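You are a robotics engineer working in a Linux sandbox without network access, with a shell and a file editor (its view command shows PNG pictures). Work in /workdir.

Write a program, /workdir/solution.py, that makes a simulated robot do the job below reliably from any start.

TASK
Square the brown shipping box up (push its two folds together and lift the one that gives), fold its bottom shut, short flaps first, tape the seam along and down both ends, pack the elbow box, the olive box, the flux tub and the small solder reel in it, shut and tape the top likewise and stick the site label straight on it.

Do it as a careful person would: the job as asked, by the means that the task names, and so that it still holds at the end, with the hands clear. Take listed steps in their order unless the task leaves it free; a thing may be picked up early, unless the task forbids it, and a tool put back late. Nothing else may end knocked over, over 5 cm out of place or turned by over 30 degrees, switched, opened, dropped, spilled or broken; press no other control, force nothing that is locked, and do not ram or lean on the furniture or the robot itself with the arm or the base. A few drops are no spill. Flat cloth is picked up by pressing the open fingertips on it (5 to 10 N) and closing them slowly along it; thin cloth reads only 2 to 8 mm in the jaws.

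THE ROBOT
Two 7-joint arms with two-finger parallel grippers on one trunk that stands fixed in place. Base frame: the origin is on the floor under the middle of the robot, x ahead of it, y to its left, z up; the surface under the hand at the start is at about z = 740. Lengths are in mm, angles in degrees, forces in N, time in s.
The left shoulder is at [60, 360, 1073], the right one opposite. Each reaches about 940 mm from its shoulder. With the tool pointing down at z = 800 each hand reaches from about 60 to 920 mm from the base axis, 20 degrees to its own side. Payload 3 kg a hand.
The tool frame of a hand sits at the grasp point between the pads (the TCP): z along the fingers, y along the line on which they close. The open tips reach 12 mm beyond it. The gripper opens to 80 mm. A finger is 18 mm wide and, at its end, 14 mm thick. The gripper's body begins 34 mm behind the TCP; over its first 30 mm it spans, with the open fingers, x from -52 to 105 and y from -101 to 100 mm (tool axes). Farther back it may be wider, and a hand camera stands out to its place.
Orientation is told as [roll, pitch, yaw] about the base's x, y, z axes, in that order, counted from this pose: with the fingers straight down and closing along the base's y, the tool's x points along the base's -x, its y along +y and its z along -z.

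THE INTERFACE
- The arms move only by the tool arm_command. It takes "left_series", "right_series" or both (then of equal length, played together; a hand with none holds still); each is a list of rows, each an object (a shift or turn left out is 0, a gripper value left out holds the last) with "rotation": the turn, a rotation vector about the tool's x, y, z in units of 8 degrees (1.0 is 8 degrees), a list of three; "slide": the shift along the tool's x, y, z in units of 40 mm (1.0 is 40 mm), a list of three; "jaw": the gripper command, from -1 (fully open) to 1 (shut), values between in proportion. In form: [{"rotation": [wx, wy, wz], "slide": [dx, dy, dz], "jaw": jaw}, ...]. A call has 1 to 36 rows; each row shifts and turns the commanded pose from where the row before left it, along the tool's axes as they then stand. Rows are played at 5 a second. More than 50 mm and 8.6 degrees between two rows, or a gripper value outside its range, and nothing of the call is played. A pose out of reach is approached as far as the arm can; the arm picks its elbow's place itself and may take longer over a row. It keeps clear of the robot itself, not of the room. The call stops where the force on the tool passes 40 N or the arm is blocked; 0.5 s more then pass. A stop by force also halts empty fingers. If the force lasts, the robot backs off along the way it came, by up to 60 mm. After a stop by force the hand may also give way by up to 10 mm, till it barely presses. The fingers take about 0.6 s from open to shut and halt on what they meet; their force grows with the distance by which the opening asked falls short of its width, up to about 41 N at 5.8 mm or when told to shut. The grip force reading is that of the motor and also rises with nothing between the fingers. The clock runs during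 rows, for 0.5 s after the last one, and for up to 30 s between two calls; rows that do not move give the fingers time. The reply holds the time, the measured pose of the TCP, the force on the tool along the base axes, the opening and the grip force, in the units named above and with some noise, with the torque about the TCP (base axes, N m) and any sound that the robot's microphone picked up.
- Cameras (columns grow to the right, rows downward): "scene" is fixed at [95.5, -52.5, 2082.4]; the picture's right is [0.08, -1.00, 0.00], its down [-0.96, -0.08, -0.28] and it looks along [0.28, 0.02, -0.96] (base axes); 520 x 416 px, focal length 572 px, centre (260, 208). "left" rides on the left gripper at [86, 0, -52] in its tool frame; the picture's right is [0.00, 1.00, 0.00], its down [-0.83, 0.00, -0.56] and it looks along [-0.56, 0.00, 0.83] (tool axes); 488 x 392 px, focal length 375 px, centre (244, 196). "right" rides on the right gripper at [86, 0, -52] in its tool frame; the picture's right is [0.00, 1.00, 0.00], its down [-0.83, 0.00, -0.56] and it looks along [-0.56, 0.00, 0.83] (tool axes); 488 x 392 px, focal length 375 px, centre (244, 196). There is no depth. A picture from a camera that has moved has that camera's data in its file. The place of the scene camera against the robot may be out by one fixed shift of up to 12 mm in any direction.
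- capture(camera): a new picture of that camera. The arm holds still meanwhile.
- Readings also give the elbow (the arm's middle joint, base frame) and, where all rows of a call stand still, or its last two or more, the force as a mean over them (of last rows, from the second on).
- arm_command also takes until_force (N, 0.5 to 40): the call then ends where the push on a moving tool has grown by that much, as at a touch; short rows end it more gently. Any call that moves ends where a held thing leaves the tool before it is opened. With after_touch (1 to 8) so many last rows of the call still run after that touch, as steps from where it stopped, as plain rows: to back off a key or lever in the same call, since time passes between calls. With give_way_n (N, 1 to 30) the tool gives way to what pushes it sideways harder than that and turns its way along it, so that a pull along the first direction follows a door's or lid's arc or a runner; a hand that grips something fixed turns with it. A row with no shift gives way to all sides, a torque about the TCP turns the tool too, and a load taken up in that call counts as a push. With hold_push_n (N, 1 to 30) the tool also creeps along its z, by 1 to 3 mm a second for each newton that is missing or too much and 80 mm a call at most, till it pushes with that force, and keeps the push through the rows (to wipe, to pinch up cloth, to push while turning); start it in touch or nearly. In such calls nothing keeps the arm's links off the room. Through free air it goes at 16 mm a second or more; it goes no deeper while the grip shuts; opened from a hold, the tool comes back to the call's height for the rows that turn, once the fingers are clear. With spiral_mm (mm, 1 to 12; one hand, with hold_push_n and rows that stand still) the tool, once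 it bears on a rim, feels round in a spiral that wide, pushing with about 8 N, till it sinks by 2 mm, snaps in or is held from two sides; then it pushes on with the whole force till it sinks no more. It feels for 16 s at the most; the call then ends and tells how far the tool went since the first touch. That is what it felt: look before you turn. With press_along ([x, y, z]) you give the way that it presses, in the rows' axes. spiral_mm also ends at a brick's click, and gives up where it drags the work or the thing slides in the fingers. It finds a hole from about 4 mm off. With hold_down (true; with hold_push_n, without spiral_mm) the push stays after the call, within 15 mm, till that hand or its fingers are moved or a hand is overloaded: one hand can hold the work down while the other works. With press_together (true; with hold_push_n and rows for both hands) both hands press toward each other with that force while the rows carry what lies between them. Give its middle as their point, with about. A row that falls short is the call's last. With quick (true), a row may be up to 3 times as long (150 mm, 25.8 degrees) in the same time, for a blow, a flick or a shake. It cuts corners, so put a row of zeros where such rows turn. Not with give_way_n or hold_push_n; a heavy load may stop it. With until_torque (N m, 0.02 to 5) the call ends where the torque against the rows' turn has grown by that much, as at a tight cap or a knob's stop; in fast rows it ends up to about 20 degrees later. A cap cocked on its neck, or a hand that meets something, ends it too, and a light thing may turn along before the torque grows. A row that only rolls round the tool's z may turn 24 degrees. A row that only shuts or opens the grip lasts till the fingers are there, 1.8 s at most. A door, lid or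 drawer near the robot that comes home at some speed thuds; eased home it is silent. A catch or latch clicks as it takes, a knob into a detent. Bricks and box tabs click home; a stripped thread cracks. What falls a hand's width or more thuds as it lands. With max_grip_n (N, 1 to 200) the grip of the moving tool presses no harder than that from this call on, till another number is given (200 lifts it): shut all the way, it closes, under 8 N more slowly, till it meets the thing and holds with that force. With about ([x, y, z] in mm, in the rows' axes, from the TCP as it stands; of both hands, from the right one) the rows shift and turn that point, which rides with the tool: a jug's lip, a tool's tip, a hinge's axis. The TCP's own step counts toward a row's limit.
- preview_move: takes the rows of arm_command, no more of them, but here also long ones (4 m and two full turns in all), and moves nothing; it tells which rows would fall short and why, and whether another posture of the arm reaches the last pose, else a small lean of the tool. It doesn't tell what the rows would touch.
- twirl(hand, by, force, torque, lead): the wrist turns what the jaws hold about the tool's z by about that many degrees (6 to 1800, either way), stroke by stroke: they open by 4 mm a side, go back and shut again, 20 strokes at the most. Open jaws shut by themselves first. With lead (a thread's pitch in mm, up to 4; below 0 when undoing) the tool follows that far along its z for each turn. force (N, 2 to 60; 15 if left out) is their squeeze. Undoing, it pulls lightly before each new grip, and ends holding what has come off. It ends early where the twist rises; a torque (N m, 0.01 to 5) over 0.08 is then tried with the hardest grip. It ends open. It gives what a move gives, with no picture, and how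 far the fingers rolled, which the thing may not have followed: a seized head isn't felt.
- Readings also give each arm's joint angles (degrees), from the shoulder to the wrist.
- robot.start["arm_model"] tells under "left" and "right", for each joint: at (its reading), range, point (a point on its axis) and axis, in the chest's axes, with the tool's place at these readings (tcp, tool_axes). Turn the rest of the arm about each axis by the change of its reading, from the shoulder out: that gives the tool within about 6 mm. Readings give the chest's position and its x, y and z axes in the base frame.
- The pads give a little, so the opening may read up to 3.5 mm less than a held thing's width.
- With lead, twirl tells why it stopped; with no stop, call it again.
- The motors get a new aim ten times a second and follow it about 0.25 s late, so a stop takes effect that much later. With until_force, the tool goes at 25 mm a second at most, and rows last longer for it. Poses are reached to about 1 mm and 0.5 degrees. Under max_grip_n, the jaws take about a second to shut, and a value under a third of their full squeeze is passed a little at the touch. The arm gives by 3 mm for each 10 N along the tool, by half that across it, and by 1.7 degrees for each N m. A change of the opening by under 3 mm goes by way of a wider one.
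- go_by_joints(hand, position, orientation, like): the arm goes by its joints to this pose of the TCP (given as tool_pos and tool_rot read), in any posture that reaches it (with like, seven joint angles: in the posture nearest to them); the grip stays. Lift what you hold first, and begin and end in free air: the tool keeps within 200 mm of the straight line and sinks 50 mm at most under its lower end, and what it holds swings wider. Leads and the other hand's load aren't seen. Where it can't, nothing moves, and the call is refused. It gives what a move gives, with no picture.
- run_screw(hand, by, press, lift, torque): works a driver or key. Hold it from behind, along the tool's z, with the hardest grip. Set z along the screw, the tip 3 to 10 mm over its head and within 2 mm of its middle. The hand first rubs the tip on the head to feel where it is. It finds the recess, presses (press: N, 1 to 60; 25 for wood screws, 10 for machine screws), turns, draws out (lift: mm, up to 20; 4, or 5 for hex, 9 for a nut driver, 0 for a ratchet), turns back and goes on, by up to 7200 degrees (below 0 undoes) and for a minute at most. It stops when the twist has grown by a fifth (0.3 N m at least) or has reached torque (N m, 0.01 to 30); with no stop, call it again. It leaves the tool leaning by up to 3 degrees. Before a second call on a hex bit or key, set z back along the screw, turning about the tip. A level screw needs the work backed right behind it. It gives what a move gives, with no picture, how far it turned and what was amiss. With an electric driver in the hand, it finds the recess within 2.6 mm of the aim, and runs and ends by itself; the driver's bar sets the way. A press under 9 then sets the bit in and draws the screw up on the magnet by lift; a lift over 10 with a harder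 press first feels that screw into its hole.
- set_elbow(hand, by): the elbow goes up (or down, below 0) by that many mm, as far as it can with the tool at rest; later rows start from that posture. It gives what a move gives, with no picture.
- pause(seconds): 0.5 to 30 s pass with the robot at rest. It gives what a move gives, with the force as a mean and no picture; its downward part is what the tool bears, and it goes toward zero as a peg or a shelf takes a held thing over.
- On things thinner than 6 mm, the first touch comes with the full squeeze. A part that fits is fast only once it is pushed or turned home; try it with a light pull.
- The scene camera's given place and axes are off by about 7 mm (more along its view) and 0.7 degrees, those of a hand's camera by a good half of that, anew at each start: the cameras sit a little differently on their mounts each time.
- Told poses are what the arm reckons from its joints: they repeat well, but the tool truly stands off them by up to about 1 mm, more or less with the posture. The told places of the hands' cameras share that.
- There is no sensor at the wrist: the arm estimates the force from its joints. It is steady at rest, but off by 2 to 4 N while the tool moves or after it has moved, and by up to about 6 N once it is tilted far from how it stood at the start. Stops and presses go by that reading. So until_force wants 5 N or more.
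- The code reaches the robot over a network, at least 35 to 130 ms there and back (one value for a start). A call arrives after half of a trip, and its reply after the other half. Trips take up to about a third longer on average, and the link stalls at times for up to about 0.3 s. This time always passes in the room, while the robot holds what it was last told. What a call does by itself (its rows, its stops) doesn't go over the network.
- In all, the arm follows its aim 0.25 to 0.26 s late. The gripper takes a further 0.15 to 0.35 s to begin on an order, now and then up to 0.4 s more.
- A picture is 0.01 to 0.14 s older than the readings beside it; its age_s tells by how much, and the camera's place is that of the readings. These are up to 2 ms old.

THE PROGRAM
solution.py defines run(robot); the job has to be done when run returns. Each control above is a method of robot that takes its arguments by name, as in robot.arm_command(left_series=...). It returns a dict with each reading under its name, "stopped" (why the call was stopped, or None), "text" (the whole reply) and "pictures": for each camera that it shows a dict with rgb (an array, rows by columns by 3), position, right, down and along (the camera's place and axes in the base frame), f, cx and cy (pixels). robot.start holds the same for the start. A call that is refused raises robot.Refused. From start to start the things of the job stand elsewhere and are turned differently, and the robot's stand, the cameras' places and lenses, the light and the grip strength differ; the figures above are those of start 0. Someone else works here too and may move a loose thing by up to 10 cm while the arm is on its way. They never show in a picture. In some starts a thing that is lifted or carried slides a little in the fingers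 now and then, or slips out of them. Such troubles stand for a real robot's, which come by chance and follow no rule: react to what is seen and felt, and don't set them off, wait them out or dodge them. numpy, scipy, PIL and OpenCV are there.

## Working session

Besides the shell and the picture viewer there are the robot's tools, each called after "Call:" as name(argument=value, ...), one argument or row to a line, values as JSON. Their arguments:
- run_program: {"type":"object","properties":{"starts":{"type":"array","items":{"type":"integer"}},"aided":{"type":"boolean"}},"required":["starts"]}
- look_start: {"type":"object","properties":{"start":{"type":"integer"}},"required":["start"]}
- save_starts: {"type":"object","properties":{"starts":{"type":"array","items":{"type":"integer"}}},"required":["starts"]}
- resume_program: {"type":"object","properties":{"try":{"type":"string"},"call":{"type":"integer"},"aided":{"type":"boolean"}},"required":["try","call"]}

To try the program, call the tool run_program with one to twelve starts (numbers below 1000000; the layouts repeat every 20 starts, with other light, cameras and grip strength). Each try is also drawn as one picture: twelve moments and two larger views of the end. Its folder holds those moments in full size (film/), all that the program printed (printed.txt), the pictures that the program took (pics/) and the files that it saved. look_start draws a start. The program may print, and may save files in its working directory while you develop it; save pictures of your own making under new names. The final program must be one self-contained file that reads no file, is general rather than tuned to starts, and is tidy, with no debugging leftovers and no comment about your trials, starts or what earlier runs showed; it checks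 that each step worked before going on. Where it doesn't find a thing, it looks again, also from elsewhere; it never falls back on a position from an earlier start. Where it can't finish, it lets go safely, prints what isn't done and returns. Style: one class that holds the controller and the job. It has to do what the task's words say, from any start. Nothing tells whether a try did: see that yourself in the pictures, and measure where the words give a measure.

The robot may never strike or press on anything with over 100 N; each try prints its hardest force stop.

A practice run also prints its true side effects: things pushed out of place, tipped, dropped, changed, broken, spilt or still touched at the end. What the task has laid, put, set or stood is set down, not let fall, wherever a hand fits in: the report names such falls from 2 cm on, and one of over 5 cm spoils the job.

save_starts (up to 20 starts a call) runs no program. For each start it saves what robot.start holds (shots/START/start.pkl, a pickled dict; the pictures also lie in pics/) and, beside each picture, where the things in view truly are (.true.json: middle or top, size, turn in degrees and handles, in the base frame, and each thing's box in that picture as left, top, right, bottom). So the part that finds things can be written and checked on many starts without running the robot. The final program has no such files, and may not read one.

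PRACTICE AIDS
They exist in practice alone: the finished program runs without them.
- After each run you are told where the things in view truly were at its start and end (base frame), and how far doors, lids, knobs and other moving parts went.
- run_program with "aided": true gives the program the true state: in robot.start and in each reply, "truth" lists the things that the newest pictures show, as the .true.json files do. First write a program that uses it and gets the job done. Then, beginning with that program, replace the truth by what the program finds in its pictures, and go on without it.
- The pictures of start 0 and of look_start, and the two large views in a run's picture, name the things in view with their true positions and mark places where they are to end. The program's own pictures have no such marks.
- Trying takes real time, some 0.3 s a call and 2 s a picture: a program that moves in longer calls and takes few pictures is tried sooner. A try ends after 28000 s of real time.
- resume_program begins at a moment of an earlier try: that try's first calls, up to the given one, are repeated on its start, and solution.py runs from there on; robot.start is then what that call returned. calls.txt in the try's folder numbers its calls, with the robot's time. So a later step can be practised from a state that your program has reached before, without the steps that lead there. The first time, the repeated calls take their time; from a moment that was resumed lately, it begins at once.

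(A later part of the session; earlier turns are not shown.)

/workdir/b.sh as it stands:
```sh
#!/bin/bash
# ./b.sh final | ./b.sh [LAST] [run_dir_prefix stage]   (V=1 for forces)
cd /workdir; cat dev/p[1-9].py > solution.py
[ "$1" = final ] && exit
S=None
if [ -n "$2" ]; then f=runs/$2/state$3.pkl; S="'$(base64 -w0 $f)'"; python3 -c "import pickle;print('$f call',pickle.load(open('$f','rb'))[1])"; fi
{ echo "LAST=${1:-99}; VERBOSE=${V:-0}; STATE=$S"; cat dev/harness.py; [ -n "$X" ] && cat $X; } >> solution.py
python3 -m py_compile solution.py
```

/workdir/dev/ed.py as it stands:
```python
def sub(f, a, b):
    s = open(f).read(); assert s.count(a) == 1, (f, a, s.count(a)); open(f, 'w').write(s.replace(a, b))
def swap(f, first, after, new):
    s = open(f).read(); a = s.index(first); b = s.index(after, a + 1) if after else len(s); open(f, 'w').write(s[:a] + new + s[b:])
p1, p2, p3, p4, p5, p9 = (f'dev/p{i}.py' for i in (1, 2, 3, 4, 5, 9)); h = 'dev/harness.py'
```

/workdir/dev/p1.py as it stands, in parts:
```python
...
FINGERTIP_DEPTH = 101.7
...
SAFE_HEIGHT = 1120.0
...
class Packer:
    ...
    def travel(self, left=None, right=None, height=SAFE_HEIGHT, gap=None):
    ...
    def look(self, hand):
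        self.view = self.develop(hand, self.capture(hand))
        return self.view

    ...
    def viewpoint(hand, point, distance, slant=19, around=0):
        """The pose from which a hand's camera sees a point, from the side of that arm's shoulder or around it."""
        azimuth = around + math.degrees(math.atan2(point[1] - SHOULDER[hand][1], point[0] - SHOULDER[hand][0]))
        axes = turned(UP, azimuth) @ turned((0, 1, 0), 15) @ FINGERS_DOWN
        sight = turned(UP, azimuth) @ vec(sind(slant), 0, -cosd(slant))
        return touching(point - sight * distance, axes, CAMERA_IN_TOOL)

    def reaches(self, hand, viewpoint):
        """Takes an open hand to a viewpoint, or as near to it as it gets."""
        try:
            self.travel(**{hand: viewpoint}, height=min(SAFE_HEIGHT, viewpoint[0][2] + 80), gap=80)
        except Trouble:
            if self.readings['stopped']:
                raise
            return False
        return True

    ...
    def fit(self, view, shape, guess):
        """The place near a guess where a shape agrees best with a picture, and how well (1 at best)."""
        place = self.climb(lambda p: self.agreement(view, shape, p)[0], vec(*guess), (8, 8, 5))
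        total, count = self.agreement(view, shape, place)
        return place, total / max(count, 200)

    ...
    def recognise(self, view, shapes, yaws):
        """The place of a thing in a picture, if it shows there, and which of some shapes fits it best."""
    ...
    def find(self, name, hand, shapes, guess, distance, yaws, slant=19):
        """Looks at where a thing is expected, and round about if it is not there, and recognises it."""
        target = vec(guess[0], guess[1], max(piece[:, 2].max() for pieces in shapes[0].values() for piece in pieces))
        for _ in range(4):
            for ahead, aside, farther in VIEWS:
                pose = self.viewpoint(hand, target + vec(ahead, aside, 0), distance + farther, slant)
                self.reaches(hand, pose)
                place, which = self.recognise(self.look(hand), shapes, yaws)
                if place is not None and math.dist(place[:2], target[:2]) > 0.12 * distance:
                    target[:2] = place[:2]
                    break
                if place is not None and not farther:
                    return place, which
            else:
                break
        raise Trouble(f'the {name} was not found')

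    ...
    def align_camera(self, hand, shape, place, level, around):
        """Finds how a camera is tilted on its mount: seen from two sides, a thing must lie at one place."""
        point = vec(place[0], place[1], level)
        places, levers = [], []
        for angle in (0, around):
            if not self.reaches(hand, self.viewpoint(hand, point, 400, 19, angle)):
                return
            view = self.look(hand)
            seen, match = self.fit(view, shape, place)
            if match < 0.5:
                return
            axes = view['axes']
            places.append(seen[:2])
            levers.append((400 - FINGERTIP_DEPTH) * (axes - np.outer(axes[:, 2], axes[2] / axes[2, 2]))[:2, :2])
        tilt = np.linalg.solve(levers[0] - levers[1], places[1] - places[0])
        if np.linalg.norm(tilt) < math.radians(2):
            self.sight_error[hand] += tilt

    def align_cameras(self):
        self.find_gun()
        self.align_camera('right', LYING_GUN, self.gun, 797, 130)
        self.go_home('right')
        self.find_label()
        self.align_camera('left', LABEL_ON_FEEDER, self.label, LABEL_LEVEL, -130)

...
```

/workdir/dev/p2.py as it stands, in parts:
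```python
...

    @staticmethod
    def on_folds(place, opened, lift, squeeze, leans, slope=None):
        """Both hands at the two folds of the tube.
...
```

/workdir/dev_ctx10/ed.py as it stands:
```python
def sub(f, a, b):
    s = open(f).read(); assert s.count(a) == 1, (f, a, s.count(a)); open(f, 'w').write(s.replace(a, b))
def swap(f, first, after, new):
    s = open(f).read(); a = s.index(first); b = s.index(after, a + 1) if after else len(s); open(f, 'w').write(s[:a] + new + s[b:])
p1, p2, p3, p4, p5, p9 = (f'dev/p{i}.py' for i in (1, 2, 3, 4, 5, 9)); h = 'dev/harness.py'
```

View /workdir/v/m.png

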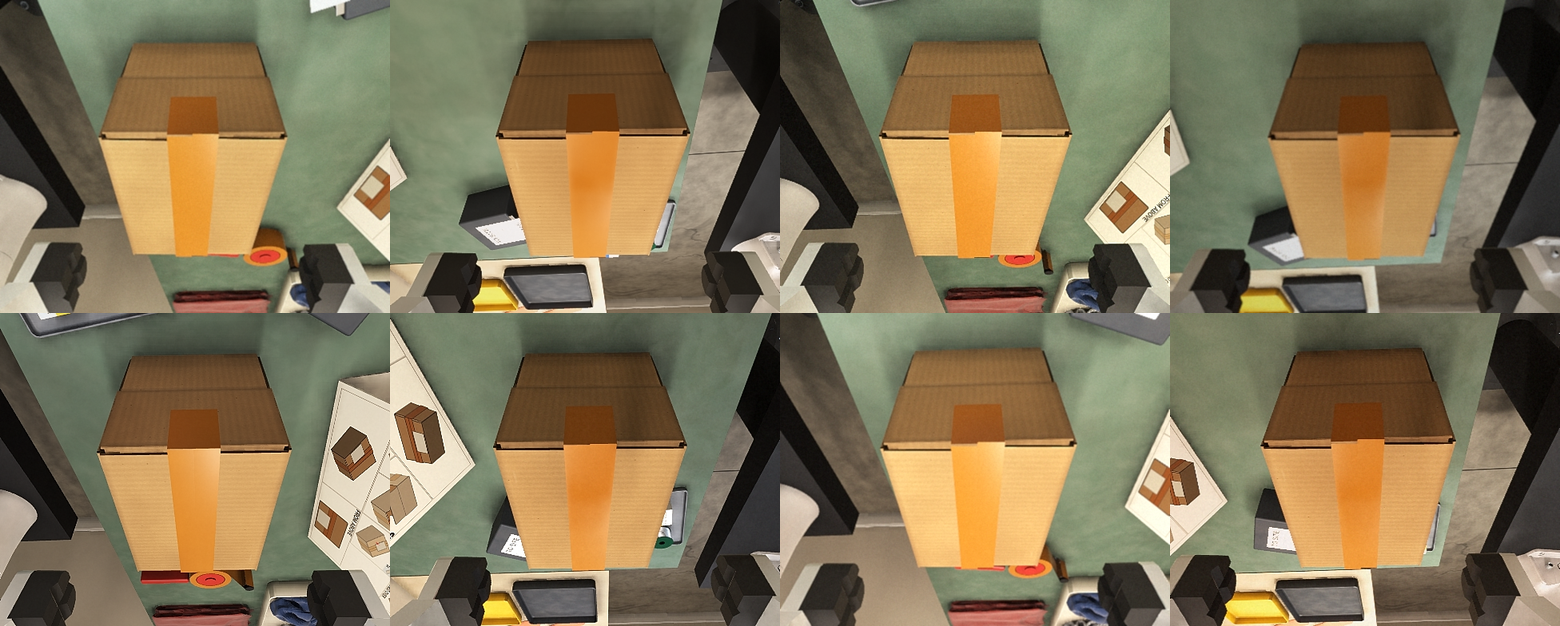

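```bash
cd /workdir && python3 - <<'E'
exec(open('dev/ed.py').read())
swap(p1, "    def reaches(self, hand, viewpoint):", "    @staticmethod\n    def pixels", '''    def look_from(self, hand, viewpoint):
        """Looks from a viewpoint, or from as near to it as the hand gets."""
        try:
            self.travel(**{hand: viewpoint}, height=min(SAFE_HEIGHT, viewpoint[0][2] + 80), gap=80)
        except Trouble:
            if self.readings['stopped']:
                raise
        return self.look(hand)

''')
sub(p1, """                self.reaches(hand, pose)
                place, which = self.recognise(self.look(hand), shapes, yaws)""", """                place, which = self.recognise(self.look_from(hand, pose), shapes, yaws)""")
swap(p1, "            if not self.reaches(hand, self.viewpoint(hand, point, 400", "    def align_cameras", '''            view = self.look_from(hand, self.viewpoint(hand, point, 380, 22, angle))
            seen, match = self.fit(view, shape, place)
            if match < 0.5:
                return
            axes, distance = view['axes'], np.linalg.norm(point - view['position'])
            places.append(seen[:2])
            levers.append((distance - FINGERTIP_DEPTH) * (axes - np.outer(axes[:, 2], axes[2] / axes[2, 2]))[:2, :2])
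        if abs(np.linalg.det(levers[0] - levers[1])) > 250 ** 2:
            tilt = np.linalg.solve(levers[0] - levers[1], places[1] - places[0])
            if np.linalg.norm(tilt) < math.radians(2):
                self.sight_error[hand] += tilt

''')
E
./b.sh
```

```text
(no output)
```

Call:
run_program(
  starts=[100,101,104,105,106,107,109,111,112,117],
)

```text
start 100: the program ran to its end; ended at 906 s after 362 calls; force stops 0; side effects: none; picture: runs/096_start100/film.png
truly, at the start (base frame, mm): elbow box middle [354.0, 299.0, 764.0], turned 6.0 degrees; brown shipping box inside top [384.0, -153.0, 828.0], turned -73.0 degrees; olive box middle [461.0, 220.0, 760.0], turned 6.0 degrees; flux tub middle [454.0, 310.0, 764.0], turned 6.0 degrees; small solder reel middle [359.0, 209.0, 759.0], turned 6.0 degrees; site label middle [590.0, 61.0, 815.0], turned -108.0 degrees; shipping box leaflet middle [854.0, -196.0, 873.0], turned -93.0 degrees; brown shipping box back top flap middle [567.0, -275.0, 752.0], turned to 0.0 degrees (shut 90.0, open 0.0); order tray middle [404.0, 259.0, 746.0], turned 6.0 degrees; brown shipping box right top flap middle [573.0, -309.0, 745.0], turned to -0.0 degrees (shut 90.0, open 0.0); brown shipping box front top flap middle [517.0, -112.0, 742.0], turned to 0.0 degrees (shut 90.0, open 0.0); brown shipping box left top flap middle [503.0, -80.0, 749.0], turned to 0.0 degrees (shut 90.0, open 0.0); label feeder middle [615.0, 53.0, 777.0], turned -108.0 degrees; brown shipping box back wall middle [477.0, -302.0, 752.0], turned to 178.0 degrees (shut 90.0, open 0.0); brown shipping box right wall middle [487.0, -336.0, 745.0], turned to 2.0 degrees (shut 90.0, open 0.0); brown shipping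 box left wall middle [417.0, -106.0, 749.0], turned to 2.0 degrees (shut 90.0, open 0.0)
truly, at the end (base frame, mm): brown shipping box middle [578.0, -185.0, 792.0], turned -90.0 degrees; site label middle [453.0, -181.0, 845.0], turned 178.0 degrees; brown shipping box right top flap middle [491.0, -262.0, 839.0], turned to 90.0 degrees (shut 90.0, open 0.0); red tape gun middle [535.0, -551.0, 769.0], turned -10.0 degrees; brown shipping box right wall middle [490.0, -306.0, 792.0], turned to 90.9 degrees (shut 90.0, open 0.0); order tray middle [404.0, 259.0, 746.0], turned 6.0 degrees; brown shipping box back top flap middle [447.0, -182.0, 843.0], turned to 90.3 degrees (shut 90.0, open 0.0); brown shipping box front top flap middle [535.0, -185.0, 843.0], turned to 90.2 degrees (shut 90.0, open 0.0)
truly, parts that move: brown shipping box back top flap turns from 90 (shut) to 0 (open) degrees: 0 at the start, -42.2 to 90.4 on the way, 90.3 at the end; brown shipping box right top flap turns from 90 (shut) to 0 (open) degrees: -0 at the start, -0 to 145.2 on the way, 90 at the end; brown shipping box front top flap turns from 90 (shut) to 0 (open) degrees: 0 at the start, -43.2 to 90.3 on the way, 90.2 at the end; brown shipping box left top flap turns from 90 (shut) to 0 (open) degrees: 0 at the start, 0 to 150.8 on the way, 91.4 at the end; brown shipping box back wall turns from 90 (shut) to 0 (open) degrees: 178 at the start, 49.3 to 178 on the way, 89.1 at the end; brown shipping box right wall turns from 90 (shut) to 0 (open) degrees: 2 at the start, 2 to 130.7 on the way, 90.9 at the end; brown shipping box left wall turns from 90 (shut) to 0 (open) degrees: 2 at the start, 2 to 130.7 on the way, 90.9 at the end; brown shipping box right bottom flap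 turns from 90 (shut) to 0 (open) degrees: -0 at the start, -0 to 149.6 on the way, 89.7 at the end
DONE

start 101: the program ran to its end; ended at 938 s after 388 calls; force stops 0; side effects: none; picture: runs/096_start101/film.png
truly, at the start (base frame, mm): brown shipping box middle [571.0, -206.0, 742.0], turned -87.0 degrees; elbow box middle [623.0, 253.0, 764.0], turned -83.0 degrees; brown shipping box inside top [527.0, -209.0, 828.0], turned -87.0 degrees; olive box middle [545.0, 146.0, 760.0], turned -83.0 degrees; flux tub middle [635.0, 154.0, 764.0], turned -83.0 degrees; small solder reel middle [533.0, 247.0, 759.0], turned -83.0 degrees; site label middle [762.0, 26.0, 815.0], turned -84.0 degrees; brown shipping box back wall middle [581.0, -376.0, 752.0], turned to 178.0 degrees (shut 90.0, open 0.0); brown shipping box back bottom flap middle [487.0, -381.0, 752.0], turned to 0.0 degrees (shut 90.0, open 0.0); brown shipping box back top flap middle [675.0, -370.0, 752.0], turned to 0.0 degrees (shut 90.0, open 0.0); brown shipping box left wall middle [569.0, -171.0, 749.0], turned to 2.0 degrees (shut 90.0, open 0.0); brown shipping box front bottom flap middle [477.0, -212.0, 742.0], turned to 0.0 degrees (shut 90.0, open 0.0); order tray middle [584.0, 203.0, 746.0], turned -83.0 degrees; brown shipping box left bottom flap middle [479.0, -176.0, 749.0], turned to 0.0 degrees (shut 90.0, open 0.0); brown shipping box front top flap middle [665.0, -201.0, 742.0], turned to 0.0 degrees (shut 90.0, open 0.0); brown shipping box left top flap middle [659.0, -166.0, 749.0], turned to 0.0 degrees (shut 90.0, open 0.0)
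truly, at the end (base frame, mm): brown shipping box middle [607.0, -162.0, 792.0], turned -90.0 degrees; site label middle [478.0, -160.0, 845.0], turned 179.0 degrees; brown shipping box right top flap middle [520.0, -238.0, 839.0], turned to 89.9 degrees (shut 90.0, open 0.0); brown shipping box right wall middle [519.0, -281.0, 792.0], turned to 91.2 degrees (shut 90.0, open 0.0); red tape gun middle [600.0, -623.0, 769.0], turned 23.0 degrees; order tray middle [584.0, 203.0, 746.0], turned -83.0 degrees
truly, parts that move: brown shipping box back wall turns from 90 (shut) to 0 (open) degrees: 178 at the start, 50.6 to 178 on the way, 88.8 at the end; brown shipping box back bottom flap turns from 90 (shut) to 0 (open) degrees: 0 at the start, 0 to 90.3 on the way, 90 at the end; brown shipping box back top flap turns from 90 (shut) to 0 (open) degrees: 0 at the start, -42.3 to 90.3 on the way, 90.2 at the end; brown shipping box left wall turns from 90 (shut) to 0 (open) degrees: 2 at the start, 2 to 129.4 on the way, 91.2 at the end; brown shipping box front bottom flap turns from 90 (shut) to 0 (open) degrees: 0 at the start, 0 to 90.4 on the way, 90 at the end; brown shipping box left bottom flap turns from 90 (shut) to 0 (open) degrees: 0 at the start, 0 to 145.8 on the way, 89.7 at the end; brown shipping box front top flap turns from 90 (shut) to 0 (open) degrees: 0 at the start, -43.5 to 90.3 on the way, 90.1 at the end; brown shipping box left top flap turns from 90 (shut) to 0 (open) degrees: 0 at the start, 0 to 146.5 on the way, 89.9 at the end
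DONE

start 104: the program ran to its end; ended at 968 s after 388 calls; force stops 0; side effects: none; picture: runs/096_start104/film.png
truly, at the start (base frame, mm): brown shipping box middle [688.0, -158.0, 742.0], turned -66.0 degrees; elbow box middle [593.0, 217.0, 764.0], turned -87.0 degrees; brown shipping box inside top [647.0, -177.0, 828.0], turned -66.0 degrees; olive box middle [508.0, 116.0, 760.0], turned -87.0 degrees; flux tub middle [598.0, 117.0, 764.0], turned -87.0 degrees; small solder reel middle [503.0, 217.0, 759.0], turned -87.0 degrees; site label middle [760.0, 102.0, 815.0], turned -109.0 degrees; brown shipping box left bottom flap middle [591.0, -163.0, 749.0], turned to 0.0 degrees (shut 90.0, open 0.0); brown shipping box front bottom flap middle [602.0, -197.0, 742.0], turned to 0.0 degrees (shut 90.0, open 0.0); brown shipping box left wall middle [673.0, -126.0, 749.0], turned to 2.0 degrees (shut 90.0, open 0.0); order tray middle [550.0, 170.0, 746.0], turned -87.0 degrees; brown shipping box back bottom flap middle [672.0, -352.0, 752.0], turned to 0.0 degrees (shut 90.0, open 0.0); brown shipping box left top flap middle [755.0, -89.0, 749.0], turned to 0.0 degrees (shut 90.0, open 0.0); brown shipping box back wall middle [757.0, -313.0, 752.0], turned to 178.0 degrees (shut 90.0, open 0.0); brown shipping box front top flap middle [773.0, -120.0, 742.0], turned to 0.0 degrees (shut 90.0, open 0.0); brown shipping box back top flap middle [843.0, -275.0, 752.0], turned to 0.0 degrees (shut 90.0, open 0.0)
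truly, at the end (base frame, mm): brown shipping box middle [607.0, -161.0, 792.0], turned -90.0 degrees; site label middle [478.0, -159.0, 845.0], turned -180.0 degrees; brown shipping box right top flap middle [521.0, -237.0, 839.0], turned to 89.9 degrees (shut 90.0, open 0.0); brown shipping box right wall middle [520.0, -281.0, 792.0], turned to 91.1 degrees (shut 90.0, open 0.0); red tape gun middle [613.0, -608.0, 769.0], turned 24.0 degrees; order tray middle [550.0, 170.0, 746.0], turned -87.0 degrees
truly, parts that move: brown shipping box left bottom flap turns from 90 (shut) to 0 (open) degrees: 0 at the start, 0 to 147.6 on the way, 89.7 at the end; brown shipping box front bottom flap turns from 90 (shut) to 0 (open) degrees: 0 at the start, 0 to 90.4 on the way, 90.1 at the end; brown shipping box left wall turns from 90 (shut) to 0 (open) degrees: 2 at the start, 2 to 129.5 on the way, 91.1 at the end; brown shipping box back bottom flap turns from 90 (shut) to 0 (open) degrees: 0 at the start, 0 to 90.3 on the way, 90 at the end; brown shipping box left top flap turns from 90 (shut) to 0 (open) degrees: 0 at the start, 0 to 148.2 on the way, 89.9 at the end; brown shipping box back wall turns from 90 (shut) to 0 (open) degrees: 178 at the start, 50.5 to 178 on the way, 88.9 at the end; brown shipping box front top flap turns from 90 (shut) to 0 (open) degrees: 0 at the start, -42.4 to 90.3 on the way, 90.1 at the end; brown shipping box back top flap turns from 90 (shut) to 0 (open) degrees: 0 at the start, -43.1 to 90.3 on the way, 90.2 at the end
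DONE

start 105: the program ran to its end; ended at 916 s after 372 calls; force stops 0; side effects: none; picture: runs/096_start105/film.png
truly, at the start (base frame, mm): elbow box middle [335.0, 120.0, 764.0], turned 68.0 degrees; brown shipping box inside top [389.0, -219.0, 828.0], turned -83.0 degrees; olive box middle [455.0, 177.0, 760.0], turned 68.0 degrees; flux tub middle [373.0, 213.0, 764.0], turned 68.0 degrees; small solder reel middle [417.0, 82.0, 759.0], turned 68.0 degrees; site label middle [597.0, 27.0, 815.0], turned -69.0 degrees; brown shipping box back wall middle [453.0, -383.0, 752.0], turned to 178.0 degrees (shut 90.0, open 0.0); brown shipping box back top flap middle [546.0, -372.0, 752.0], turned to 0.0 degrees (shut 90.0, open 0.0); brown shipping box front top flap middle [526.0, -203.0, 742.0], turned to 0.0 degrees (shut 90.0, open 0.0); brown shipping box left wall middle [429.0, -179.0, 749.0], turned to 2.0 degrees (shut 90.0, open 0.0); brown shipping box left top flap middle [518.0, -168.0, 749.0], turned to 0.0 degrees (shut 90.0, open 0.0); brown shipping box back bottom flap middle [360.0, -394.0, 752.0], turned to 0.0 degrees (shut 90.0, open 0.0); brown shipping box front bottom flap middle [340.0, -225.0, 742.0], turned to 0.0 degrees (shut 90.0, open 0.0); brown shipping box left bottom flap middle [339.0, -190.0, 749.0], turned to 0.0 degrees (shut 90.0, open 0.0); order tray middle [394.0, 145.0, 746.0], turned 68.0 degrees; label feeder middle [621.0, 36.0, 777.0], turned -69.0 degrees
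truly, at the end (base frame, mm): brown shipping box middle [582.0, -211.0, 792.0], turned -90.0 degrees; site label middle [450.0, -202.0, 845.0], turned 179.0 degrees; brown shipping box right top flap middle [496.0, -288.0, 839.0], turned to 90.0 degrees (shut 90.0, open 0.0); brown shipping box right wall middle [495.0, -331.0, 792.0], turned to 91.3 degrees (shut 90.0, open 0.0); red tape gun middle [457.0, -638.0, 769.0], turned 5.0 degrees; brown shipping box back top flap middle [451.0, -207.0, 843.0], turned to 90.2 degrees (shut 90.0, open 0.0); brown shipping box front top flap middle [539.0, -211.0, 843.0], turned to 90.1 degrees (shut 90.0, open 0.0); order tray middle [394.0, 145.0, 746.0], turned 68.0 degrees
truly, parts that move: brown shipping box back wall turns from 90 (shut) to 0 (open) degrees: 178 at the start, 49.9 to 178 on the way, 88.7 at the end; brown shipping box back top flap turns from 90 (shut) to 0 (open) degrees: 0 at the start, -42.1 to 90.3 on the way, 90.2 at the end; brown shipping box front top flap turns from 90 (shut) to 0 (open) degrees: 0 at the start, -43.3 to 90.3 on the way, 90.1 at the end; brown shipping box left wall turns from 90 (shut) to 0 (open) degrees: 2 at the start, 2 to 130.1 on the way, 91.3 at the end; brown shipping box left top flap turns from 90 (shut) to 0 (open) degrees: 0 at the start, 0 to 149.3 on the way, 90.4 at the end; brown shipping box back bottom flap turns from 90 (shut) to 0 (open) degrees: 0 at the start, 0 to 90 on the way, 90 at the end; brown shipping box front bottom flap turns from 90 (shut) to 0 (open) degrees: 0 at the start, 0 to 90.3 on the way, 90 at the end; brown shipping box left bottom flap turns from 90 (shut) to 0 (open) degrees: 0 at the start, 0 to 148.7 on the way, 89.7 at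 the end
DONE

start 106: the program ran to its end; ended at 956 s after 383 calls; force stops 0; side effects: none; picture: runs/096_start106/film.png
truly, at the start (base frame, mm): elbow box middle [452.0, 174.0, 764.0], turned -82.0 degrees; brown shipping box inside top [455.0, -149.0, 828.0], turned -87.0 degrees; olive box middle [375.0, 67.0, 760.0], turned -82.0 degrees; flux tub middle [465.0, 75.0, 764.0], turned -82.0 degrees; small solder reel middle [362.0, 168.0, 759.0], turned -82.0 degrees; site label middle [598.0, 82.0, 815.0], turned -104.0 degrees; brown shipping box back top flap middle [603.0, -310.0, 752.0], turned to 0.0 degrees (shut 90.0, open 0.0); brown shipping box back wall middle [509.0, -316.0, 752.0], turned to 178.0 degrees (shut 90.0, open 0.0); label feeder middle [623.0, 76.0, 777.0], turned -104.0 degrees; brown shipping box front top flap middle [593.0, -140.0, 742.0], turned to 0.0 degrees (shut 90.0, open 0.0); brown shipping box back bottom flap middle [415.0, -321.0, 752.0], turned to 0.0 degrees (shut 90.0, open 0.0); brown shipping box left top flap middle [587.0, -106.0, 749.0], turned to 0.0 degrees (shut 90.0, open 0.0); shipping box leaflet middle [849.0, -226.0, 873.0], turned -100.0 degrees; brown shipping box left wall middle [497.0, -111.0, 749.0], turned to 2.0 degrees (shut 90.0, open 0.0); red tape gun middle [495.0, -529.0, 769.0], turned 11.0 degrees; brown shipping box front bottom flap middle [405.0, -151.0, 742.0], turned to 0.0 degrees (shut 90.0, open 0.0)
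truly, at the end (base frame, mm): brown shipping box middle [577.0, -165.0, 792.0], turned -90.0 degrees; site label middle [447.0, -166.0, 846.0], turned 179.0 degrees; red tape gun middle [496.0, -528.0, 769.0], turned 12.0 degrees; brown shipping box right top flap middle [491.0, -241.0, 839.0], turned to 90.0 degrees (shut 90.0, open 0.0); brown shipping box right wall middle [490.0, -284.0, 792.0], turned to 91.4 degrees (shut 90.0, open 0.0); order tray middle [413.0, 124.0, 746.0], turned -82.0 degrees
truly, parts that move: brown shipping box back top flap turns from 90 (shut) to 0 (open) degrees: 0 at the start, -42.2 to 90.3 on the way, 90.3 at the end; brown shipping box back wall turns from 90 (shut) to 0 (open) degrees: 178 at the start, 48.7 to 178 on the way, 88.6 at the end; brown shipping box front top flap turns from 90 (shut) to 0 (open) degrees: 0 at the start, -42.8 to 90.3 on the way, 90.1 at the end; brown shipping box back bottom flap turns from 90 (shut) to 0 (open) degrees: 0 at the start, 0 to 90.3 on the way, 90 at the end; brown shipping box left top flap turns from 90 (shut) to 0 (open) degrees: 0 at the start, 0 to 149.9 on the way, 90.9 at the end; brown shipping box left wall turns from 90 (shut) to 0 (open) degrees: 2 at the start, 2 to 131.3 on the way, 91.4 at the end; brown shipping box front bottom flap turns from 90 (shut) to 0 (open) degrees: 0 at the start, 0 to 90.3 on the way, 90 at the end; brown shipping box right bottom flap turns from 90 (shut) to 0 (open) degrees: -0 at the start, -0 to 148.5 on the way, 89.7 at the end
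DONE

start 107: the program ran to its end; ended at 959 s after 382 calls; force stops 0; side effects: none; picture: runs/096_start107/film.png
truly, at the start (base frame, mm): elbow box middle [401.0, 276.0, 764.0], turned -23.0 degrees; brown shipping box inside top [419.0, -178.0, 828.0], turned -64.0 degrees; olive box middle [456.0, 155.0, 760.0], turned -23.0 degrees; flux tub middle [493.0, 237.0, 764.0], turned -23.0 degrees; small solder reel middle [362.0, 194.0, 759.0], turned -23.0 degrees; site label middle [638.0, 89.0, 815.0], turned -62.0 degrees; brown shipping box back top flap middle [618.0, -270.0, 752.0], turned to 0.0 degrees (shut 90.0, open 0.0); shipping box leaflet middle [831.0, -236.0, 873.0], turned -83.0 degrees; brown shipping box back wall middle [534.0, -311.0, 752.0], turned to 178.0 degrees (shut 90.0, open 0.0); brown shipping box front top flap middle [544.0, -117.0, 742.0], turned to 0.0 degrees (shut 90.0, open 0.0); brown shipping box left top flap middle [525.0, -87.0, 749.0], turned to 0.0 degrees (shut 90.0, open 0.0); label feeder middle [661.0, 101.0, 777.0], turned -62.0 degrees; brown shipping box back bottom flap middle [449.0, -352.0, 752.0], turned to 0.0 degrees (shut 90.0, open 0.0); brown shipping box left wall middle [444.0, -127.0, 749.0], turned to 2.0 degrees (shut 90.0, open 0.0); brown shipping box front bottom flap middle [375.0, -199.0, 742.0], turned to 0.0 degrees (shut 90.0, open 0.0); order tray middle [425.0, 217.0, 746.0], turned -23.0 degrees
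truly, at the end (base frame, mm): brown shipping box middle [579.0, -177.0, 792.0], turned -89.0 degrees; site label middle [447.0, -172.0, 845.0], turned -180.0 degrees; red tape gun middle [499.0, -560.0, 769.0], turned 13.0 degrees; brown shipping box right top flap middle [494.0, -256.0, 839.0], turned to 89.9 degrees (shut 90.0, open 0.0); brown shipping box right wall middle [495.0, -299.0, 792.0], turned to 90.7 degrees (shut 90.0, open 0.0); order tray middle [425.0, 217.0, 746.0], turned -22.0 degrees; brown shipping box back top flap middle [449.0, -177.0, 843.0], turned to 90.2 degrees (shut 90.0, open 0.0)
truly, parts that move: brown shipping box back top flap turns from 90 (shut) to 0 (open) degrees: 0 at the start, -41.8 to 90.3 on the way, 90.2 at the end; brown shipping box back wall turns from 90 (shut) to 0 (open) degrees: 178 at the start, 49.5 to 178 on the way, 89.3 at the end; brown shipping box front top flap turns from 90 (shut) to 0 (open) degrees: 0 at the start, -42.7 to 90.3 on the way, 90.1 at the end; brown shipping box left top flap turns from 90 (shut) to 0 (open) degrees: 0 at the start, 0 to 147.2 on the way, 89.9 at the end; brown shipping box back bottom flap turns from 90 (shut) to 0 (open) degrees: 0 at the start, 0 to 90.3 on the way, 90 at the end; brown shipping box left wall turns from 90 (shut) to 0 (open) degrees: 2 at the start, 2 to 130.5 on the way, 90.7 at the end; brown shipping box front bottom flap turns from 90 (shut) to 0 (open) degrees: 0 at the start, 0 to 90.4 on the way, 90 at the end; brown shipping box right bottom flap turns from 90 (shut) to 0 (open) degrees: -0 at the start, -0 to 148.9 on the way, 89.7 at the end
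DONE

start 109: the program ran to its end; ended at 949 s after 381 calls; force stops 0; side effects: none; picture: runs/096_start109/film.png
truly, at the start (base frame, mm): elbow box middle [450.0, 225.0, 764.0], turned -90.0 degrees; brown shipping box inside top [400.0, -85.0, 828.0], turned -90.0 degrees; olive box middle [360.0, 128.0, 760.0], turned -90.0 degrees; flux tub middle [450.0, 125.0, 764.0], turned -90.0 degrees; small solder reel middle [360.0, 230.0, 759.0], turned -90.0 degrees; site label middle [589.0, 140.0, 815.0], turned -90.0 degrees; label feeder middle [615.0, 140.0, 777.0], turned -90.0 degrees; brown shipping box left top flap middle [535.0, -50.0, 749.0], turned to 0.0 degrees (shut 90.0, open 0.0); brown shipping box front top flap middle [539.0, -85.0, 742.0], turned to 0.0 degrees (shut 90.0, open 0.0); brown shipping box left wall middle [445.0, -50.0, 749.0], turned to 2.0 degrees (shut 90.0, open 0.0); brown shipping box back top flap middle [539.0, -255.0, 752.0], turned to 0.0 degrees (shut 90.0, open 0.0); brown shipping box back wall middle [445.0, -255.0, 752.0], turned to 178.0 degrees (shut 90.0, open 0.0); order tray middle [405.0, 180.0, 746.0], turned -90.0 degrees; brown shipping box left bottom flap middle [355.0, -50.0, 749.0], turned to 0.0 degrees (shut 90.0, open 0.0); brown shipping box front bottom flap middle [351.0, -85.0, 742.0], turned to 0.0 degrees (shut 90.0, open 0.0); brown shipping box back bottom flap middle [351.0, -255.0, 752.0], turned to 0.0 degrees (shut 90.0, open 0.0)
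truly, at the end (base frame, mm): brown shipping box middle [576.0, -161.0, 792.0], turned -90.0 degrees; site label middle [447.0, -160.0, 845.0], turned 179.0 degrees; red tape gun middle [465.0, -491.0, 769.0], turned 0.0 degrees; brown shipping box right top flap middle [490.0, -237.0, 839.0], turned to 90.0 degrees (shut 90.0, open 0.0); brown shipping box right wall middle [489.0, -280.0, 792.0], turned to 91.1 degrees (shut 90.0, open 0.0); order tray middle [405.0, 180.0, 746.0], turned -90.0 degrees; label feeder middle [615.0, 140.0, 777.0], turned -90.0 degrees
truly, parts that move: brown shipping box left top flap turns from 90 (shut) to 0 (open) degrees: 0 at the start, 0 to 147.8 on the way, 90 at the end; brown shipping box front top flap turns from 90 (shut) to 0 (open) degrees: 0 at the start, -43.4 to 90.3 on the way, 90.2 at the end; brown shipping box left wall turns from 90 (shut) to 0 (open) degrees: 2 at the start, 2 to 130.6 on the way, 91.1 at the end; brown shipping box back top flap turns from 90 (shut) to 0 (open) degrees: 0 at the start, -41.8 to 90.3 on the way, 90.2 at the end; brown shipping box back wall turns from 90 (shut) to 0 (open) degrees: 178 at the start, 49.4 to 178 on the way, 88.9 at the end; brown shipping box left bottom flap turns from 90 (shut) to 0 (open) degrees: 0 at the start, 0 to 149.4 on the way, 89.7 at the end; brown shipping box front bottom flap turns from 90 (shut) to 0 (open) degrees: 0 at the start, 0 to 90.3 on the way, 90 at the end; brown shipping box back bottom flap turns from 90 (shut) to 0 (open) degrees: 0 at the start, 0 to 90.3 on the way, 90 at the end
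DONE

start 111: the program ran to its end; ended at 170 s after 124 calls; force stops 0; side effects: none; picture: runs/096_start111/film.png
truly, at the start (base frame, mm): elbow box middle [444.0, 267.0, 764.0], turned -168.0 degrees; brown shipping box inside top [425.0, -90.0, 828.0], turned -86.0 degrees; olive box middle [330.0, 334.0, 760.0], turned -168.0 degrees; flux tub middle [346.0, 246.0, 764.0], turned -168.0 degrees; small solder reel middle [429.0, 356.0, 759.0], turned -168.0 degrees; site label middle [614.0, 183.0, 815.0], turned -96.0 degrees; brown shipping box left wall middle [466.0, -51.0, 749.0], turned to 2.0 degrees (shut 90.0, open 0.0); order tray middle [390.0, 301.0, 746.0], turned -168.0 degrees; brown shipping box left top flap middle [556.0, -44.0, 749.0], turned to 0.0 degrees (shut 90.0, open 0.0); brown shipping box front top flap middle [563.0, -79.0, 742.0], turned to 0.0 degrees (shut 90.0, open 0.0); brown shipping box left bottom flap middle [377.0, -58.0, 749.0], turned to 0.0 degrees (shut 90.0, open 0.0); brown shipping box front bottom flap middle [375.0, -93.0, 742.0], turned to 0.0 degrees (shut 90.0, open 0.0); brown shipping box back wall middle [482.0, -255.0, 752.0], turned to 178.0 degrees (shut 90.0, open 0.0); brown shipping box back top flap middle [576.0, -248.0, 752.0], turned to 0.0 degrees (shut 90.0, open 0.0); brown shipping box back bottom flap middle [389.0, -263.0, 752.0], turned to 0.0 degrees (shut 90.0, open 0.0); brown shipping box right wall middle [485.0, -291.0, 745.0], turned to 2.0 degrees (shut 90.0, open 0.0)
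truly, at the end (base frame, mm): brown shipping box middle [469.0, -86.0, 742.0], turned -86.0 degrees; elbow box middle [444.0, 267.0, 764.0], turned -168.0 degrees; brown shipping box inside top [425.0, -90.0, 828.0], turned -86.0 degrees; flux tub middle [346.0, 246.0, 764.0], turned -168.0 degrees; small solder reel middle [429.0, 356.0, 759.0], turned -168.0 degrees; site label middle [614.0, 183.0, 815.0], turned -96.0 degrees; red tape gun middle [518.0, -442.0, 769.0], turned 2.0 degrees; order tray middle [390.0, 301.0, 746.0], turned -168.0 degrees; label feeder middle [639.0, 180.0, 777.0], turned -96.0 degrees
truly, parts that move: brown shipping box left wall turns from 90 (shut) to 0 (open) degrees: 2 at the start, 2 to 2 on the way, 2 at the end; brown shipping box left top flap turns from 90 (shut) to 0 (open) degrees: 0 at the start, 0 to 0 on the way, 0 at the end; brown shipping box front top flap turns from 90 (shut) to 0 (open) degrees: 0 at the start, 0 to 0 on the way, 0 at the end; brown shipping box left bottom flap turns from 90 (shut) to 0 (open) degrees: 0 at the start, 0 to 0 on the way, 0 at the end; brown shipping box front bottom flap turns from 90 (shut) to 0 (open) degrees: 0 at the start, 0 to 0 on the way, 0 at the end; brown shipping box back wall turns from 90 (shut) to 0 (open) degrees: 178 at the start, 178 to 178 on the way, 178 at the end; brown shipping box back top flap turns from 90 (shut) to 0 (open) degrees: 0 at the start, 0 to 0 on the way, 0 at the end; brown shipping box back bottom flap turns from 90 (shut) to 0 (open) degrees: 0 at the start, 0 to 0 on the way, 0 at the end
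TROUBLE [26] the olive box was not found survey:610 find_item:548 find:1390 find:524
TROUBLE [57] the olive box was not found survey:610 find_item:548 find:1390 find:524
TROUBLE [88] the olive box was not found survey:610 find_item:548 find:1390 find:524
TROUBLE [119] the olive box was not found survey:610 find_item:548 find:1390 find:524
GAVE UP find the things

start 112: the program ran to its end; ended at 1008 s after 404 calls; force stops 0; side effects: none; picture: runs/096_start112/film.png
truly, at the start (base frame, mm): elbow box middle [516.0, 337.0, 764.0], turned -102.0 degrees; brown shipping box inside top [423.0, -89.0, 828.0], turned -102.0 degrees; olive box middle [408.0, 260.0, 760.0], turned -102.0 degrees; flux tub middle [496.0, 239.0, 764.0], turned -102.0 degrees; small solder reel middle [429.0, 360.0, 759.0], turned -102.0 degrees; site label middle [675.0, 148.0, 815.0], turned -63.0 degrees; brown shipping box left top flap middle [562.0, -82.0, 749.0], turned to 0.0 degrees (shut 90.0, open 0.0); brown shipping box left wall middle [474.0, -64.0, 749.0], turned to 2.0 degrees (shut 90.0, open 0.0); brown shipping box front top flap middle [558.0, -117.0, 742.0], turned to 0.0 degrees (shut 90.0, open 0.0); brown shipping box left bottom flap middle [386.0, -45.0, 749.0], turned to 0.0 degrees (shut 90.0, open 0.0); brown shipping box front bottom flap middle [375.0, -79.0, 742.0], turned to 0.0 degrees (shut 90.0, open 0.0); brown shipping box back top flap middle [523.0, -284.0, 752.0], turned to 0.0 degrees (shut 90.0, open 0.0); brown shipping box back wall middle [431.0, -264.0, 752.0], turned to 178.0 degrees (shut 90.0, open 0.0); order tray middle [463.0, 302.0, 746.0], turned -102.0 degrees; brown shipping box back bottom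 flap middle [340.0, -245.0, 752.0], turned to 0.0 degrees (shut 90.0, open 0.0); label feeder middle [698.0, 159.0, 777.0], turned -63.0 degrees
truly, at the end (base frame, mm): brown shipping box middle [582.0, -159.0, 792.0], turned -91.0 degrees; site label middle [452.0, -153.0, 845.0], turned 178.0 degrees; red tape gun middle [494.0, -499.0, 769.0], turned 26.0 degrees; order tray middle [463.0, 302.0, 746.0], turned -102.0 degrees; brown shipping box right top flap middle [495.0, -236.0, 839.0], turned to 89.9 degrees (shut 90.0, open 0.0); brown shipping box right wall middle [494.0, -279.0, 792.0], turned to 90.8 degrees (shut 90.0, open 0.0)
truly, parts that move: brown shipping box left top flap turns from 90 (shut) to 0 (open) degrees: 0 at the start, 0 to 151.1 on the way, 91.6 at the end; brown shipping box left wall turns from 90 (shut) to 0 (open) degrees: 2 at the start, 2 to 130.9 on the way, 90.8 at the end; brown shipping box front top flap turns from 90 (shut) to 0 (open) degrees: 0 at the start, -42.9 to 90.3 on the way, 90.2 at the end; brown shipping box left bottom flap turns from 90 (shut) to 0 (open) degrees: 0 at the start, 0 to 147.6 on the way, 89.7 at the end; brown shipping box front bottom flap turns from 90 (shut) to 0 (open) degrees: 0 at the start, 0 to 90.3 on the way, 90 at the end; brown shipping box back top flap turns from 90 (shut) to 0 (open) degrees: 0 at the start, -41.6 to 90.4 on the way, 90.2 at the end; brown shipping box back wall turns from 90 (shut) to 0 (open) degrees: 178 at the start, 49.1 to 178 on the way, 89.2 at the end; brown shipping box back bottom flap turns from 90 (shut) to 0 (open) degrees: 0 at the start, 0 to 90.3 on the way, 90 at the end
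TROUBLE [285] what was held slipped out of the fingers tape_top:1146 tape:1135 take_gun:899
DONE

start 117: the program ran to its end; ended at 259 s after 122 calls; force stops 0; side effects: none; picture: runs/096_start117/film.png
truly, at the start (base frame, mm): elbow box middle [359.0, 72.0, 764.0], turned 91.0 degrees; brown shipping box inside top [400.0, -135.0, 828.0], turned -90.0 degrees; olive box middle [448.0, 170.0, 760.0], turned 91.0 degrees; flux tub middle [358.0, 172.0, 764.0], turned 91.0 degrees; small solder reel middle [449.0, 68.0, 759.0], turned 91.0 degrees; site label middle [589.0, 90.0, 815.0], turned -90.0 degrees; shipping box leaflet middle [815.0, -220.0, 873.0], turned -90.0 degrees; brown shipping box back top flap middle [539.0, -305.0, 752.0], turned to 0.0 degrees (shut 90.0, open 0.0); label feeder middle [615.0, 90.0, 777.0], turned -90.0 degrees; brown shipping box front top flap middle [539.0, -135.0, 742.0], turned to 0.0 degrees (shut 90.0, open 0.0); brown shipping box back wall middle [445.0, -305.0, 752.0], turned to 178.0 degrees (shut 90.0, open 0.0); brown shipping box left top flap middle [535.0, -100.0, 749.0], turned to 0.0 degrees (shut 90.0, open 0.0); order tray middle [404.0, 117.0, 746.0], turned 91.0 degrees; brown shipping box left wall middle [445.0, -100.0, 749.0], turned to 2.0 degrees (shut 90.0, open 0.0); red tape gun middle [465.0, -539.0, 769.0], turned 0.0 degrees; brown shipping box back bottom flap middle [351.0, -305.0, 752.0], turned to 0.0 degrees (shut 90.0, open 0.0)
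truly, at the end (base frame, mm): brown shipping box middle [696.0, -207.0, 742.0], turned -73.0 degrees; elbow box middle [359.0, 72.0, 764.0], turned 91.0 degrees; brown shipping box inside top [654.0, -220.0, 828.0], turned -73.0 degrees; olive box middle [448.0, 170.0, 760.0], turned 91.0 degrees; flux tub middle [358.0, 172.0, 764.0], turned 91.0 degrees; small solder reel middle [449.0, 68.0, 759.0], turned 91.0 degrees; site label middle [589.0, 90.0, 815.0], turned -90.0 degrees; red tape gun middle [465.0, -568.0, 769.0], turned 1.0 degrees; brown shipping box back bottom flap middle [657.0, -395.0, 768.0], turned to 0.0 degrees (shut 90.0, open 0.0); order tray middle [404.0, 117.0, 746.0], turned 91.0 degrees
truly, parts that move: brown shipping box back top flap turns from 90 (shut) to 0 (open) degrees: 0 at the start, -0.9 to 0 on the way, -0.9 at the end; brown shipping box front top flap turns from 90 (shut) to 0 (open) degrees: 0 at the start, 0 to 0.7 on the way, 0.3 at the end; brown shipping box back wall turns from 90 (shut) to 0 (open) degrees: 178 at the start, 110.5 to 178 on the way, 172.3 at the end; brown shipping box left top flap turns from 90 (shut) to 0 (open) degrees: 0 at the start, 0 to 0.1 on the way, 0.1 at the end; brown shipping box left wall turns from 90 (shut) to 0 (open) degrees: 2 at the start, 2 to 69.5 on the way, 7.7 at the end; brown shipping box back bottom flap turns from 90 (shut) to 0 (open) degrees: 0 at the start, 0 to 0 on the way, 0 at the end; brown shipping box left bottom flap turns from 90 (shut) to 0 (open) degrees: 0 at the start, 0 to 0.1 on the way, 0.1 at the end; brown shipping box front bottom flap turns from 90 (shut) to 0 (open) degrees: 0 at the start, 0 to 0.8 on the way, 0.3 at the end
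TROUBLE [50] a pose was out of reach square_up:712
TROUBLE [81] a pose was out of reach square_up:712
TROUBLE [103] the box has been moved square_up:703
TROUBLE [117] the box has been moved square_up:703
GAVE UP square the box up
```

```bash
cd /workdir; head -14 runs/096_start111/log.txt | cut -c1-200; ls runs/096_start111/pics | grep png | head -18 | tr '\n' ' '; echo; grep -v swing runs/096_start117/log.txt | cut -c1-210 | sed 's/  */ /g' | head -40; grep -v swing runs/096_start112/log.txt | sed -n '/== 13/,/sight_gun/p' | cut -c1-200
```

```text
== 0 find the things (call 0)
TROUBLE [26] the olive box was not found survey:610 find_item:548 find:1390 find:524
[29 swing:1385] swing left [  1. -30.   6. 136.   3.  73.   6.] [  3. -30.   4. 136.   2.  73.   7.]
[31 swing:1385] swing right [ 11. -29. -26. 133. -13.  74.  -8.] [ -7. -26. -10. 133.  -5.  73. -15.]
TROUBLE [57] the olive box was not found survey:610 find_item:548 find:1390 find:524
[60 swing:1385] swing left [  4. -30.   4. 136.   2.  73.   6.] [  4. -30.   4. 136.   2.  73.   6.]
[62 swing:1385] swing right [ -8. -26. -10. 133.  -4.  73. -16.] [ -8. -26. -10. 133.  -4.  73. -16.]
TROUBLE [88] the olive box was not found survey:610 find_item:548 find:1390 find:524
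[91 swing:1385] swing left [  4. -30.   4. 136.   2.  73.   6.] [  4. -30.   4. 136.   2.  74.   6.]
[93 swing:1385] swing right [ -9. -26.  -9. 133.  -4.  73. -16.] [ -9. -26.  -9. 133.  -4.  73. -16.]
TROUBLE [119] the olive box was not found survey:610 find_item:548 find:1390 find:524
[122 swing:1385] swing left [  4. -30.   4. 136.   2.  74.   6.] [  4. -30.   4. 136.   2.  74.   6.]
[124 swing:1385] swing right [ -9. -26.  -9. 133.  -4.  73. -16.] [ -9. -26.  -9. 133.  -4.  73. -16.]
GAVE UP find the things
000_left.png 000_right.png 000_scene.png 002_left.png 003_right.png 006_left.png 007_right.png 009_left.png 012_left.png 014_left.png 017_left.png 019_left.png 022_left.png 024_left.png 027_left.png 029_left.png 032_left.png 040_left.png 
== 0 find the things (call 0)
[10] found small solder reel [448.3 68.6 1.9] 0
[12] found tape gun [ 463. -540. 0.1] 0
[16 align_camera:1399] aligned right [0.6 0.5]
[19] found label [588.1 91.9 0.6] 0
[23 align_camera:1399] aligned left [-0.2 0.2]
box [ 441.7 -219.8 0.1] gun [ 463. -540. 0.1] label [588.1 91.9 0.6] work [ 846. -160. 0.] mount [-3.1 1.9 -5.1] [-3. -1. -0.]
== 1 square the box up (call 23)
[26] found box [ 444.9 -217.4 -0.1] 0
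[28] found tape gun [ 467. -537.4 0.3] 0
[36] found tape gun [ 466.8 -566.8 0.6] 0
[38 make_room:671] STOP stopped in row 7 (right hand): touch [ 449.9 299.8 1150.4] [ 446.1 -217.8 765.3]
[42] found box [ 444.6 -228.1 0.3] 0
[44 still_there:1402] still match 0.71 gain 0.01 [ 3.8 1.6 -0. ]
[50 square_up:712] left hand out of reach, approached as far as the arm can: row 23 (row 23: the arm is stretched; short by 6.0 mm and 0.0 degrees)
[50 square_up:712] [766 -92 886] [ 24 78 23 25 -7 70 -61] [ 344 200 1065] [ 772 -456 879] [ -5 43 -4 83 11 55 -105] [ 335 -393 1247]
TROUBLE [50] a pose was out of reach square_up:712
[51 part_hands:678] STOP stopped in row 7 (left hand): touch [766.9 -91.1 876.7] [ 772.3 -459. 870.7]
[53 withdraw:344] left hand out of reach, approached as far as the arm can: row 11 (row 11: the arm is stretched; short by 8.0 mm and 0.0 degrees)
[53 withdraw:344] [ 764 -70 1028] [ 23 64 18 29 0 79 -61] [ 344 215 1143] [ 772 -480 1031] [ -8 35 -4 74 9 72 -104] [ 305 -400 1285]
[54 travel:300] left hand out of reach, approached as far as the arm can: row 1 (row 1: the arm is stretched; short by 21.0 mm and 0.0 degrees)
[54 travel:300] [ 763 -69 1038] [ 23 65 17 26 0 81 -60] [ 344 212 1137] [ 772 -479 1031] [ -8 35 -4 74 9 72 -104] [ 305 -400 1285]
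[55 travel:306] left hand out of reach, approached as far as the arm can: row 1 (row 1: the arm is stretched; short by 31.0 mm and 0.0 degrees)
[55 travel:306] [ 761 -68 1047] [ 23 63 17 27 0 82 -60] [ 343 213 1144] [ 772 -479 1031] [ -8 35 -4 74 9 72 -104] [ 305 -400 1285]
[65] found box [ 723.8 -269.6 17.7] 0
[67] found tape gun [ 466.9 -566.2 0.8] 0
[69 make_room:671] STOP stopped in row 7 (right hand): touch [ 450. 299.8 1149.6] [ 722.8 -270. 765.2]
[73] found box [ 722. -287.2 17.2] 0
[75 still_there:1402] still match 0.70 gain 0.01 [ 4. 3.5 -0.3]
[81 square_up:712] left hand out of reach, approached as far as the arm can: row 17 (row 17: the arm is stretched; short by 3.0 mm and 0.0 degrees)
[81 square_up:712] [755 -99 862] [ 27 77 18 28 -9 69 -48] [ 340 192 1068] [ 816 -481 857] [ -14 57 6 62 -1 63 -109] [ 362 -425 1179]
TROUBLE [81] a pose was out of reach square_up:712
[85 travel:300] left hand out of reach, approached as far as the arm can: row 1 (row 1: the arm is stretched; short by 33.0 mm and 0.0 degrees)
[85 travel:300] [ 753 -77 1023] [ 26 65 13 26 -4 82 -49] [ 338 200 1135] [ 816 -504 1019] [ -15 51 7 48 -1 83 -110] [ 349 -428 1208]
[86 travel:306] left hand out of reach, approached as far as the arm can: row 1 (row 1: the arm is stretched; short by 22.0 mm and 0.0 degrees)
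[86 travel:306] [ 751 -76 1033] [ 26 64 13 27 -4 83 -49] [ 337 201 1141] [ 816 -504 1019] [ -15 51 7 48 -1 83 -110] [ 349 -428 1208]
[90 travel:300] right hand out of reach, approached as far as the arm can: row 2 (row 2: the arm is stretched; short by 12.0 mm and 0.0 degrees)
[90 travel:300] [ 450 300 1151] [ 3 -30 5 136 3 73 6] [ -26 358 1388] [ 815 -504 1075] [ -14 57 7 30 -1 95 -109] [ 362 -426 1178]
[91 travel:306] right hand out of reach, approached as far as the arm can: row 1 (row 1: the arm is stretched; short by 19.0 mm and 0.0 degrees)
[91 travel:306] [ 450 300 1151] [ 3 -30 5 136 3 73 6] [ -26 358 1388] [ 814 -503 1078] [ -14 58 6 27 -1 97 -109] [ 364 -426 1172]
== 13 tape its top (call 269)
[271] found box [ 494.7 -152.6   -1.5] 1
[279] found tape gun [ 499.7 -526.     4.6] 0
[282 still_there:1402] still match 0.75 gain 0.07 [ 3.2 -1.2 -0.6]
[285 take_gun:899] STOP stopped in row 11 (right hand): the held thing left the tool; the commanded pose is now the measured one [ 450.5  300.5 1149.4] [ 451.3 -546.6  935.1]
TROUBLE [285] what was held slipped out of the fingers tape_top:1146 tape:1135 take_gun:899
[292] found box [ 495.9 -153.6   -1.1] 1
[300] found tape gun [ 498.9 -546.8    7.1] 0
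[303 still_there:1402] still match 0.75 gain 0.06 [ 2.9 -1.6 -0.7]
[309 take_gun:904] STOP stopped in row 10 (right hand): touch [ 450.7  300.  1150.6] [ 573.4 -555.6 1020.1]
[311 sight_gun:1395] gun reach 267.5 [-21.4  32.5 265. ] grip 41.9
```

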